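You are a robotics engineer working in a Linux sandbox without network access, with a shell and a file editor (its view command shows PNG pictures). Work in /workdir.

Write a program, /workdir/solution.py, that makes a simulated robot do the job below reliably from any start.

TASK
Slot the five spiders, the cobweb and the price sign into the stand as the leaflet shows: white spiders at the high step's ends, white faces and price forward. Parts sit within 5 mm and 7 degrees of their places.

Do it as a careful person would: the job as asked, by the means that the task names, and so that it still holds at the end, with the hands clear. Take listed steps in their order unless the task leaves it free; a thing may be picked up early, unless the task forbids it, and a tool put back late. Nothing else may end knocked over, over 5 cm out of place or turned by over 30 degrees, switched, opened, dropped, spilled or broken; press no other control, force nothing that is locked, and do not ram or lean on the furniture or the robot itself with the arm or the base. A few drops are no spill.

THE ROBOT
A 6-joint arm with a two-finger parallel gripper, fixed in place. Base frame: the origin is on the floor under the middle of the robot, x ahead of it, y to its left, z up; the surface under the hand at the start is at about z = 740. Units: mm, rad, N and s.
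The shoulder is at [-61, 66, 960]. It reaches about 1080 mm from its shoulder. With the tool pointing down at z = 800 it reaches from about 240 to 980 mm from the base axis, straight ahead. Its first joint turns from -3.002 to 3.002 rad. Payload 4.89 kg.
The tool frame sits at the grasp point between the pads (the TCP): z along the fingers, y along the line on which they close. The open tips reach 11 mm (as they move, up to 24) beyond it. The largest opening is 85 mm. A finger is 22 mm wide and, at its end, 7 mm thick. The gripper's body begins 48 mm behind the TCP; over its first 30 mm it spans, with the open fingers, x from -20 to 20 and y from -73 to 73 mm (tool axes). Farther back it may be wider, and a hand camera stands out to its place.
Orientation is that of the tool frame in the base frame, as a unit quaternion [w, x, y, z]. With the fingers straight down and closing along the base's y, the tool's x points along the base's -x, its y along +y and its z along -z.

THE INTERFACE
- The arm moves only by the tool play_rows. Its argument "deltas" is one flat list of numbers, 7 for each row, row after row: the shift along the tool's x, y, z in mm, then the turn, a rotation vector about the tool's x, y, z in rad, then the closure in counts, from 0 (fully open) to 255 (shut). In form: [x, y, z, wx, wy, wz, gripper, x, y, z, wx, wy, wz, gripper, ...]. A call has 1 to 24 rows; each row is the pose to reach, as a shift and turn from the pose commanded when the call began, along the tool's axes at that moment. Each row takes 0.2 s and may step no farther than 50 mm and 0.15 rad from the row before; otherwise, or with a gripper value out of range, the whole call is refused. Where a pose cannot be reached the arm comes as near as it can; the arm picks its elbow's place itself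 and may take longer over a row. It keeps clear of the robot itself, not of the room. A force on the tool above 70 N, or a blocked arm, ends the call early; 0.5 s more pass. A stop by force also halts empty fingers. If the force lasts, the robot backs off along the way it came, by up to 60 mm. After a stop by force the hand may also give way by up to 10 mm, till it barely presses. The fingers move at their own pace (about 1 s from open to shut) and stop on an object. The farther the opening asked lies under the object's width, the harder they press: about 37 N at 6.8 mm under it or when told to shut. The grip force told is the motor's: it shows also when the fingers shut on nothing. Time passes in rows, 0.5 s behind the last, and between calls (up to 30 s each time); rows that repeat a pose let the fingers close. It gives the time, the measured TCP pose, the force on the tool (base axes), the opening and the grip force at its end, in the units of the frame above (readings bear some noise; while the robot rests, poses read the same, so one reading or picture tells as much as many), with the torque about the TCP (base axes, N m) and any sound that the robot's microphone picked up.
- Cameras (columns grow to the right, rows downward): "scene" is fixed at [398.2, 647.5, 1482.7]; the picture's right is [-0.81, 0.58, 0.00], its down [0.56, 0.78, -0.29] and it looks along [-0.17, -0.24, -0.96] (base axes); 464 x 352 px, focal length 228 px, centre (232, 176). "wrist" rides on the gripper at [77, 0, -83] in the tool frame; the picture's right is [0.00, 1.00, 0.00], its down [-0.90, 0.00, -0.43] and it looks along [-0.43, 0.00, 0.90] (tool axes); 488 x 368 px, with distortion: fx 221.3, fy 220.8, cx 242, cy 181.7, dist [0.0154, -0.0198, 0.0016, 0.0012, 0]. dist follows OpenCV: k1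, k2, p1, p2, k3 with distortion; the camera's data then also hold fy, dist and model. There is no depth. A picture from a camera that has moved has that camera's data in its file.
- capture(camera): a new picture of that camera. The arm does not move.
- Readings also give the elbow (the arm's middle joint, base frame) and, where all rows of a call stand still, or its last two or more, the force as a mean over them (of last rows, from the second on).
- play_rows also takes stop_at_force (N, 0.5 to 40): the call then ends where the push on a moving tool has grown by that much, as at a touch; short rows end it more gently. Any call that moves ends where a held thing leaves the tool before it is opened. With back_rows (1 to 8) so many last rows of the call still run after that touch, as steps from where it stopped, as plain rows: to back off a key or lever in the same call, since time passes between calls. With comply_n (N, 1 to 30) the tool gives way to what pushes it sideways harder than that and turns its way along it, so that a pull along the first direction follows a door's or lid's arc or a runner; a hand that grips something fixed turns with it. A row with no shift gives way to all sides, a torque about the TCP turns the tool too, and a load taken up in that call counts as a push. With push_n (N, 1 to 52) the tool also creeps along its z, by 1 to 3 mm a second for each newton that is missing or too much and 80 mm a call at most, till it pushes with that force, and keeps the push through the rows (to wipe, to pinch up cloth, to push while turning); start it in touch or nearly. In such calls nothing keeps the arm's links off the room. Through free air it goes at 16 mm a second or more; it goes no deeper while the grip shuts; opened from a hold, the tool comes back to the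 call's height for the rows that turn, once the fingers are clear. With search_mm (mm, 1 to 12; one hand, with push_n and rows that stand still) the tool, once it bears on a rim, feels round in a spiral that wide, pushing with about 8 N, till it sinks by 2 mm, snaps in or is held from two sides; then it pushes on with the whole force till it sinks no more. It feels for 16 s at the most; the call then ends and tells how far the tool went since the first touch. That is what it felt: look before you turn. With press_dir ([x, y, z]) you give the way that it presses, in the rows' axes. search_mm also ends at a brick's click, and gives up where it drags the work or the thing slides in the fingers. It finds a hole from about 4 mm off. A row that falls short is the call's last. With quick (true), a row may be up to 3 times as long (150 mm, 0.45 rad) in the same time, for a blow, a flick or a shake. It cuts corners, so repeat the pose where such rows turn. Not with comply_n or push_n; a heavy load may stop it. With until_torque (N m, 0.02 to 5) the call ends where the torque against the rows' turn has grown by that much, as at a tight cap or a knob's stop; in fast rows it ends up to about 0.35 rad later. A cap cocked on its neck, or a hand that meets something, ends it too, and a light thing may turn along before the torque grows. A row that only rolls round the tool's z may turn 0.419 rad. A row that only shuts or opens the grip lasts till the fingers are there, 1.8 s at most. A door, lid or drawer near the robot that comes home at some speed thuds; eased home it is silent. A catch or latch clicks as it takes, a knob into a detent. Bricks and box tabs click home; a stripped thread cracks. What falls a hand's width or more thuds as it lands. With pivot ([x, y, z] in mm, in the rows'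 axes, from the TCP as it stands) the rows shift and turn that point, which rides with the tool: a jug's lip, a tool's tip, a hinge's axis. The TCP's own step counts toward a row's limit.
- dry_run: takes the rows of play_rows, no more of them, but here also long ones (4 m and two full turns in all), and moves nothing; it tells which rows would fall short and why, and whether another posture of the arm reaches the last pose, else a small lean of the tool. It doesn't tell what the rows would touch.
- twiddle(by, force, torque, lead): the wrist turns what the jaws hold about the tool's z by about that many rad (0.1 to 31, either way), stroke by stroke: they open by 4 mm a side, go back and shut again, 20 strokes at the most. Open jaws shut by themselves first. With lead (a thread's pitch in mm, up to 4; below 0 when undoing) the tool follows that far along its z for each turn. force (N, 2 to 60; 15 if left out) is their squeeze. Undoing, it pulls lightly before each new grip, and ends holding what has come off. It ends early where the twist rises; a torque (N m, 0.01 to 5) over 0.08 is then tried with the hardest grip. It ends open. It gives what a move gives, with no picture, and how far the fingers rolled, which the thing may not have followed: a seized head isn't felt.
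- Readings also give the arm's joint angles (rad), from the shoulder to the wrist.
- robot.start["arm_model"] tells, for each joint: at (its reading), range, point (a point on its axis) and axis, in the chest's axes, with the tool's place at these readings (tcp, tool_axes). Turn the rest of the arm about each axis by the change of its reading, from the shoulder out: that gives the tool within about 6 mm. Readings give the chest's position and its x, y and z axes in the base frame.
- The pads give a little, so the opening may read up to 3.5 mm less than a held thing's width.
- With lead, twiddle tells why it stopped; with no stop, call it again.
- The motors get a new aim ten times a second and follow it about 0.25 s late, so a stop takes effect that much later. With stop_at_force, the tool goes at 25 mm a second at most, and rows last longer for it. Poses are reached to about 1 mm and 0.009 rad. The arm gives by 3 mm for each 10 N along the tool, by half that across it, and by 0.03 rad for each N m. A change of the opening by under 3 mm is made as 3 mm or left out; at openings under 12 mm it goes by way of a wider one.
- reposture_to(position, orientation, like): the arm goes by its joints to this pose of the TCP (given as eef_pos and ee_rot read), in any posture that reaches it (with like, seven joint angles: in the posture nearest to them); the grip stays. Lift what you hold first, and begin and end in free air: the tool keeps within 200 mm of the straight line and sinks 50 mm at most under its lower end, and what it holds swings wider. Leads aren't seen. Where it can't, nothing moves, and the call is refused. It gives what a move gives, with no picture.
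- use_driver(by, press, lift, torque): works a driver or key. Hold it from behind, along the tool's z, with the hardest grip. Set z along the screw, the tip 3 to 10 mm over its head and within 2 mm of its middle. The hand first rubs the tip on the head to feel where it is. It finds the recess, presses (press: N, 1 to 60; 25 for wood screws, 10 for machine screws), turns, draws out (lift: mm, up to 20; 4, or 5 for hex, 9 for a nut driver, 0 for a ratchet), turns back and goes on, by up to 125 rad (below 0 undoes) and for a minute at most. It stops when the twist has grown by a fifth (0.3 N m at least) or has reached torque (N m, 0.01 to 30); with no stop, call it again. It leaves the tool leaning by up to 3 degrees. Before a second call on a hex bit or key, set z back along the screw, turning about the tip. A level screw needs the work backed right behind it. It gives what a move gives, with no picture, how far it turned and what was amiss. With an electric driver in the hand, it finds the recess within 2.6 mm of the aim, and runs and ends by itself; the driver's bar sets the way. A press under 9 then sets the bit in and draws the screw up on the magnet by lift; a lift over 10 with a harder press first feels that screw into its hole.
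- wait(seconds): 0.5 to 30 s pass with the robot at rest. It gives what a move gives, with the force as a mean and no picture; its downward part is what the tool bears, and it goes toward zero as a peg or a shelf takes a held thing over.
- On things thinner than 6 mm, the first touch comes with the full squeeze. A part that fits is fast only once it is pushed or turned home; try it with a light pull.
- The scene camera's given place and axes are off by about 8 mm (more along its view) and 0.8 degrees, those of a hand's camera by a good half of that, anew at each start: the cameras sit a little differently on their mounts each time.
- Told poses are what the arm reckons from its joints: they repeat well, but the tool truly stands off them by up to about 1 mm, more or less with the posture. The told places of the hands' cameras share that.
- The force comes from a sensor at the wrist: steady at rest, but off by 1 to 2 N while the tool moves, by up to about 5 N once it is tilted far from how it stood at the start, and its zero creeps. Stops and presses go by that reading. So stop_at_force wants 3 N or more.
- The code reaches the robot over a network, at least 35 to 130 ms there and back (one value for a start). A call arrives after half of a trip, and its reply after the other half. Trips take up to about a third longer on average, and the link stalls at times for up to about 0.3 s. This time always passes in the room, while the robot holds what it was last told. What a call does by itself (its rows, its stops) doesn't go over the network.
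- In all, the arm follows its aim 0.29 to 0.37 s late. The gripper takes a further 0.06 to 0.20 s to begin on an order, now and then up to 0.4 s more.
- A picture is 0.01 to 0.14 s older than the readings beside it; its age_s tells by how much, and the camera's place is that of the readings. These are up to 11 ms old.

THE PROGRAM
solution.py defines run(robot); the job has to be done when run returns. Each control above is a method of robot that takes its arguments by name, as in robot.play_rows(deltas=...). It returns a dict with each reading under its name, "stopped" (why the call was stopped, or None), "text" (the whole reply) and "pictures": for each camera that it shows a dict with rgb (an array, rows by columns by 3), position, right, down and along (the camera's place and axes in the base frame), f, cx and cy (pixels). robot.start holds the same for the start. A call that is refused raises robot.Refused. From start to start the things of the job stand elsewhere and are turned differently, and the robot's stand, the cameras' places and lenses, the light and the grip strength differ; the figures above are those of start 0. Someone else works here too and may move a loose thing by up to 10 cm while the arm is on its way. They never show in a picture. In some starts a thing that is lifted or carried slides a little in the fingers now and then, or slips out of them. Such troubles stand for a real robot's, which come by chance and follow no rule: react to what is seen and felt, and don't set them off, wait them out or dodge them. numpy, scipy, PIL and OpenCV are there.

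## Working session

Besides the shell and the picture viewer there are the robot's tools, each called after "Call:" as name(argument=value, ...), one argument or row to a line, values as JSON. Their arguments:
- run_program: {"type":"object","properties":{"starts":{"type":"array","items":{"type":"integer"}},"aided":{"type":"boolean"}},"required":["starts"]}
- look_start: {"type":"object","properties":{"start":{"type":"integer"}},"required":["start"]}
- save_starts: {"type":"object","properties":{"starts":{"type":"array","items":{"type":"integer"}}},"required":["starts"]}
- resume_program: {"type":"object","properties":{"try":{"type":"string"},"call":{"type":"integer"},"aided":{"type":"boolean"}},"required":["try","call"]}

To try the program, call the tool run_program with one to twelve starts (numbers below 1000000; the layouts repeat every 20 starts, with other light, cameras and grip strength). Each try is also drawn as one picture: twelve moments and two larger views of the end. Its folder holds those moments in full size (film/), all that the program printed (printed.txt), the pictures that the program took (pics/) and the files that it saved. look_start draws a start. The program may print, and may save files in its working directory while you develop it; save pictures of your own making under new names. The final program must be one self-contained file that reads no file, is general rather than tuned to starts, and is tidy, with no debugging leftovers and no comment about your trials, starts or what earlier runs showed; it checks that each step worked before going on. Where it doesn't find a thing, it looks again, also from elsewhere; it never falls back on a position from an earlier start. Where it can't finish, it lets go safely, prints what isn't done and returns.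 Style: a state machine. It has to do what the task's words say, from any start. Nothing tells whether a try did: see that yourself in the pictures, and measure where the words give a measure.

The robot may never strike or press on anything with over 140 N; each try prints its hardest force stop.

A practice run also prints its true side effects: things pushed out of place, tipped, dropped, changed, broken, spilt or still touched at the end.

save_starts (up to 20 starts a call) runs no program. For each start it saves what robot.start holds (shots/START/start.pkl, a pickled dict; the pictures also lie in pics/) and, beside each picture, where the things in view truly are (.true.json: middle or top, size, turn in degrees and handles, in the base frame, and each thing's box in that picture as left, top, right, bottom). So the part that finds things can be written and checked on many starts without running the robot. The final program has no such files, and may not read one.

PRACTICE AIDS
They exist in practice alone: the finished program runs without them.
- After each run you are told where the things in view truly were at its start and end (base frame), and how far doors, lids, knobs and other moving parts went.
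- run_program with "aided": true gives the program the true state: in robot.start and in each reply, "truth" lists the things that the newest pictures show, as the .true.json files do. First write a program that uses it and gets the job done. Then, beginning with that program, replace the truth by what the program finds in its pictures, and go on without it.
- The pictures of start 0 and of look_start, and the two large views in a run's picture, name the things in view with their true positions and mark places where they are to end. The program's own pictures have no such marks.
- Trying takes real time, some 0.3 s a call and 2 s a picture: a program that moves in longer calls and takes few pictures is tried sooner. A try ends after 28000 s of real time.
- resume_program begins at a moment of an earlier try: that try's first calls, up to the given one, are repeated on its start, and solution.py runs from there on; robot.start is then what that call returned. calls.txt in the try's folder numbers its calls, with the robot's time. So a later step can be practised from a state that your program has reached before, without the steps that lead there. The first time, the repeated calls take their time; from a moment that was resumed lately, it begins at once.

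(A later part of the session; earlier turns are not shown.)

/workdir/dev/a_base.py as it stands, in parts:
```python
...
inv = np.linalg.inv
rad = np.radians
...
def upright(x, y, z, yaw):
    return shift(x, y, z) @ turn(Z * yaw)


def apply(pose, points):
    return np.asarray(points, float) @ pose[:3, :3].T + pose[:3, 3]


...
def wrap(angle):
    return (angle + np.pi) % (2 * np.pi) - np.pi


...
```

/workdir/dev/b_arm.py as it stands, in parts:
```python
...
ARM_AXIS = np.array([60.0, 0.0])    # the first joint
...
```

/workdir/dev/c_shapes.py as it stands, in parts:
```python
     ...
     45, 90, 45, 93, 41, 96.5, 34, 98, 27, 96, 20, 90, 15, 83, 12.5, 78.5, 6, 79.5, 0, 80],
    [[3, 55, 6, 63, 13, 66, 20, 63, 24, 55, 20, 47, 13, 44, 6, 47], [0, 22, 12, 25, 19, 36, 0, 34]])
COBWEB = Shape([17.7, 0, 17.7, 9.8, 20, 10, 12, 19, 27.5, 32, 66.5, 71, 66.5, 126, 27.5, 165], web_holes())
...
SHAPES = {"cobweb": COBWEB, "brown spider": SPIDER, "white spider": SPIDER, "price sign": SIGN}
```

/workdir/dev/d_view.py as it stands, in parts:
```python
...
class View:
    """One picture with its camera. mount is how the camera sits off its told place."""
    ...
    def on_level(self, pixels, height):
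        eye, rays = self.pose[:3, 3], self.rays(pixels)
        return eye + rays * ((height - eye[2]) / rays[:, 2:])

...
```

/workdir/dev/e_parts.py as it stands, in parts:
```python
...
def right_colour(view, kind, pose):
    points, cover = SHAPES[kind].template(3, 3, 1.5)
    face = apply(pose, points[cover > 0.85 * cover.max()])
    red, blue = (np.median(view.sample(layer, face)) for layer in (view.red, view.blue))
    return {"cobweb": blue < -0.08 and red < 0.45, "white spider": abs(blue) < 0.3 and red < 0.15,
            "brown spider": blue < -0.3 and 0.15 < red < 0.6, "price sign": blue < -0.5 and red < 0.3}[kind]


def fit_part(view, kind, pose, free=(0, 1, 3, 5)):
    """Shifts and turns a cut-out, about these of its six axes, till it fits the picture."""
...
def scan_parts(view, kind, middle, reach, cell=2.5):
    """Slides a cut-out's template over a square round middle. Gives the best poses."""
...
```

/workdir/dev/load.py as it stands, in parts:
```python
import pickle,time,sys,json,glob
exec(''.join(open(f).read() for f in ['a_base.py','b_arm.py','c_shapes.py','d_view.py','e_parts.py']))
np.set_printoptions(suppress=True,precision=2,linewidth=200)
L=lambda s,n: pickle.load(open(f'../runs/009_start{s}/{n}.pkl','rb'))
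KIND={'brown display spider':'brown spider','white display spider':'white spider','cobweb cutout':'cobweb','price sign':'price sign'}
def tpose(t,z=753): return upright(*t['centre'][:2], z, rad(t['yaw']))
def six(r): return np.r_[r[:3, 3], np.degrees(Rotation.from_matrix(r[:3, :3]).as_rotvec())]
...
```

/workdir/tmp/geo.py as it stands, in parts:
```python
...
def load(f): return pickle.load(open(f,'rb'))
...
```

View /workdir/tmp/a.png

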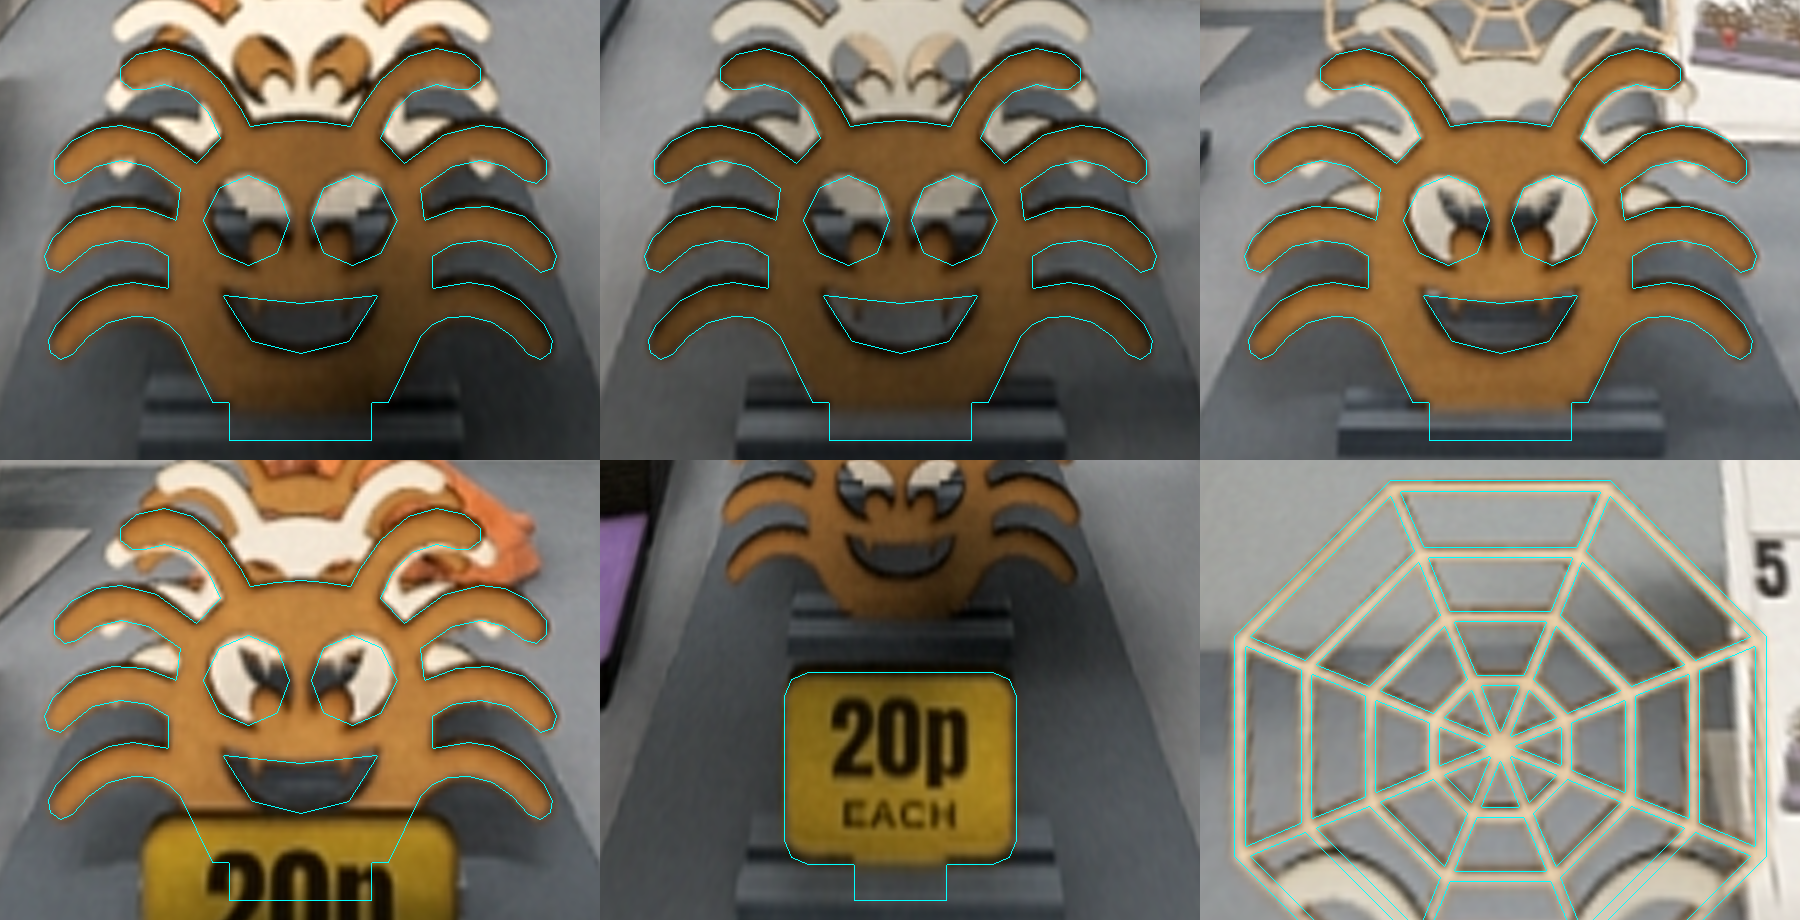

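```bash
cd /workdir/dev
python - <<'EOF'
s=open('c_shapes.py').read()
s=s.replace("[[3, 55, 6, 63, 13, 66, 20, 63, 24, 55, 20, 47, 13, 44, 6, 47], [0, 22, 12, 25, 19, 36, 0, 34]])",
"[[2, 55, 5, 63, 13, 66, 20, 63, 24, 55, 21, 48, 15, 44, 13.5, 50, 9, 52.5, 4, 49],\n     [0, 21.5, 9, 23, 16, 28, 19.5, 36.5, 0, 34]])")
open('c_shapes.py','w').write(s)
EOF
cat > t_scan.py <<'EOF'
exec(open('load.py').read())
cal=pickle.load(open('cal.pkl','rb'))
for s in range(10):
    things=L(s,'things')[:-1]
    for n in ['survey0','survey1']:
        v=View(L(s,n)['pic'],cal[s][0]); t0=time.time()
        mid=v.on_level(v.centre,753)[0]; out=[]
        for kind in SHAPES:
            for P0 in scan_parts(v,kind,mid,260):
                P,sc=fit_part(v,kind,P0,(0,1,5)); col=right_colour(v,kind,P)
                t=min(things,key=lambda t:np.linalg.norm(tpose(t)[:2,3]-P[:2,3])); e=six(inv(tpose(t))@P)
                good=KIND[t['name']]==kind and np.linalg.norm(e[:3])<8
                if good or (col and sc>0.4): out.append(f"{'' if good else 'FALSE-'}{kind[:3]}{'' if col else '(col!)'} {sc:.2f}"+(f" [{e[0]:.0f},{e[1]:.0f},{e[5]:.0f}]" if good else f" d{np.linalg.norm(e[:3]):.0f}"))
        print(s,n,round(time.time()-t0,1),' | '.join(out))
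EOF
python t_scan.py
```

```text
0 survey0 15.2 bro 0.84 [-0,-1,-0] | bro 0.81 [0,-0,0] | whi 0.88 [0,-0,-0] | pri 0.90 [0,0,-1]
0 survey1 12.8 bro 0.92 [-0,-1,-0] | whi 0.81 [0,-1,-0]
1 survey0 8.0 bro 0.83 [-0,-0,-0] | bro 0.56 [1,-1,1] | FALSE-bro 0.42 d207 | whi 0.75 [1,-2,-1] | pri 0.93 [-0,0,-2]
1 survey1 7.9 bro 0.80 [-1,3,-1] | whi 0.68 [-1,3,-0]
2 survey0 7.8 bro 0.88 [0,1,0] | bro 0.82 [1,1,0] | whi 0.91 [1,1,0] | FALSE-whi 0.40 d95 | pri 0.89 [1,1,-0]
2 survey1 11.2 cob(col!) 0.36 [1,1,0] | bro 0.91 [0,1,0]
3 survey0 10.4 bro 0.84 [-1,0,1] | bro 0.75 [0,1,1] | whi 0.80 [-1,-0,1] | pri 0.89 [3,1,-1]
3 survey1 15.1 bro 0.82 [2,5,1] | whi 0.81 [1,4,1] | FALSE-whi 0.75 d8
4 survey0 15.4 bro 0.90 [-0,0,0] | bro 0.71 [-0,-0,1] | whi 0.88 [-1,-0,0] | pri 0.88 [-0,1,-0]
4 survey1 15.1 cob 0.51 [-3,1,-1] | bro 0.71 [-2,-0,-0] | whi 0.86 [-2,-0,-0] | FALSE-whi 0.41 d24
5 survey0 10.8 bro 0.89 [1,1,-0] | bro 0.75 [-0,1,-0] | FALSE-bro 0.40 d185 | whi 0.89 [1,1,-0] | pri 0.91 [1,1,-0]
5 survey1 8.7 bro 0.86 [-0,0,-0] | bro 0.86 [0,0,-0] | whi 0.74 [0,0,-1] | pri 0.93 [0,1,-1]
6 survey0 12.2 bro 0.92 [-0,2,0] | bro 0.79 [1,1,0] | whi 0.87 [-0,1,-0] | pri 0.88 [1,2,-1]
6 survey1 8.7 cob 0.72 [-1,2,-1] | bro 0.91 [-0,1,-0]
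7 survey0 13.8 bro 0.90 [1,1,1] | bro 0.79 [1,0,1] | whi 0.88 [0,-1,1] | pri 0.90 [2,-0,-0]
7 survey1 15.3 cob 0.61 [1,-0,0] | bro 0.89 [1,-0,1] | whi 0.59 [0,-1,1]
8 survey0 13.6 bro 0.89 [-1,-0,-0] | bro 0.77 [-0,-0,-0] | whi 0.88 [-1,-1,-0] | pri 0.90 [0,0,-1]
8 survey1 10.9 cob(col!) 0.33 [-1,4,4] | bro 0.88 [-1,1,-0]
9 survey0 8.4 bro 0.90 [-1,2,1] | bro 0.82 [-0,2,1] | whi 0.87 [-1,2,1] | pri 0.90 [1,2,-0]
9 survey1 7.8 bro 0.89 [-1,3,1] | bro 0.90 [-1,3,1] | whi 0.84 [-1,3,1] | pri 0.91 [1,4,-0]
```

```bash
cd /workdir/dev
cat > t_lay.py <<'EOF'
exec(open('load.py').read())
lay={}
for s in range(20):
    T=[]
    for f in glob.glob(f'../shots/{s}/pics/*.true.json'): T+=json.load(open(f))['things']
    for f in glob.glob(f'../runs/009_start{s}/*.pkl'):
        d=pickle.load(open(f,'rb'))
        if isinstance(d,dict): T+=d['truth'] or []
    U={}
    for t in T: U[t['name'],tuple(np.round(np.array(t['centre'][:2])/10))]=t
    T=list(U.values()); lay[s]=T
    st=[t for t in T if 'stand' in t['name']][0]; c=np.array(st['centre'][:2])-ARM_AXIS; az=np.arctan2(c[1],c[0]); F=inv(upright(*st['centre'],az))
    o=f"{s} r{np.hypot(*c):.0f} az{np.degrees(az):.0f} rel{np.degrees(wrap(rad(st['yaw'])-az)):.0f} | "
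    for nm in ['spider leaflet','price sign','cobweb cutout']:
        t=[t for t in T if t['name']==nm]
        if t: p=apply(F,t[0]['centre']); o+=f"{nm[:6]} ({p[0]:.0f},{p[1]:.0f}) {t[0]['yaw']+90-np.degrees(az):.0f} | "
    o+=' '.join(f"{t['name']}{apply(F,t['centre'])[:2].round()}" for t in T if t['foot_top_z'][1]>870 and t['name'] not in('spider leaflet','cobweb cutout'))
    print(o,sum(t['name'] in KIND for t in T))
pickle.dump(lay,open('lay.pkl','wb'))
EOF
python t_lay.py
```

```text
Traceback (most recent call last):
  File "/workdir/dev/t_lay.py", line 17, in <module>
    o+=' '.join(f"{t['name']}{apply(F,t['centre'])[:2].round()}" for t in T if t['foot_top_z'][1]>870 and t['name'] not in('spider leaflet','cobweb cutout'))
       ~~~~~~~~^^^^^^^^^^^^^^^^^^^^^^^^^^^^^^^^^^^^^^^^^^^^^^^^^^^^^^^^^^^^^^^^^^^^^^^^^^^^^^^^^^^^^^^^^^^^^^^^^^^^^^^^^^^^^^^^^^^^^^^^^^^^^^^^^^^^^^^^^^^^^^
  File "/workdir/dev/t_lay.py", line 17, in <genexpr>
    o+=' '.join(f"{t['name']}{apply(F,t['centre'])[:2].round()}" for t in T if t['foot_top_z'][1]>870 and t['name'] not in('spider leaflet','cobweb cutout'))
                                                                               ~^^^^^^^^^^^^^^
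KeyError: 'foot_top_z'
```

```bash
cd /workdir/dev; sed -i "s/t\['foot_top_z'\]\[1\]>870/t.get('foot_top_z',[0,0])[1]>870/" t_lay.py; python t_lay.py
```

```text
0 r546 az60 rel64 | spider (296,-54) -36 | price  (-207,-276) -24 | cobweb (121,345) -10 |  7
1 r463 az45 rel83 | spider (261,-19) -7 | price  (-101,-326) -15 | cobweb (70,336) 1 |  7
2 r703 az62 rel-96 | spider (285,-54) -3 | price  (-224,-313) -17 | cobweb (129,299) -14 |  7
3 r490 az56 rel-14 | spider (371,-66) -17 | price  (-165,-294) -8 | cobweb (105,356) -7 |  7
4 r560 az53 rel-96 | spider (283,-33) 2 | price  (-235,-281) -23 | cobweb (57,362) -9 |  7
5 r484 az56 rel158 | spider (399,61) -2 | price  (-156,-190) -17 | cobweb (131,382) -10 |  7
6 r641 az45 rel-93 | spider (310,-24) 13 | price  (-194,-347) 1 | cobweb (40,349) 13 |  7
7 r614 az55 rel47 | spider (340,-57) -17 | price  (-201,-344) -12 | cobweb (139,312) -5 |  7
8 r656 az58 rel20 | spider (336,-102) -12 | price  (-219,-334) -22 | cobweb (133,273) -7 |  7
9 r477 az61 rel-67 | spider (362,-28) -24 | price  (-184,-279) -18 | cobweb (158,307) -21 |  7
10 r449 az22 rel-169 | spider (318,-121) -27 | price  (-212,-320) -3 | cobweb (163,304) -26 |  7
11 r707 az45 rel-84 | price  (-153,-357) 6 | cobweb (-50,366) 17 |  7
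12 r537 az52 rel136 | price  (-167,-264) -36 | cobweb (142,283) -19 |  7
13 r571 az62 rel-102 | price  (-200,-314) -24 | cobweb (158,301) -8 |  7
14 r471 az47 rel6 | price  (-91,-196) -27 | cobweb (132,358) -12 |  7
15 r571 az55 rel-43 | price  (-118,-336) -8 | cobweb (132,261) -11 |  7
16 r459 az57 rel-93 | spider (269,-30) -20 | price  (-150,-285) -15 | cobweb (158,312) -15 |  7
17 r599 az60 rel-108 | price  (-210,-279) -17 | cobweb (138,333) -1 |  7
18 r587 az57 rel11 | price  (-160,-259) -20 | cobweb (122,247) -38 |  7
19 r517 az56 rel-63 | price  (-142,-313) -13 | cobweb (160,281) -17 |  7
```

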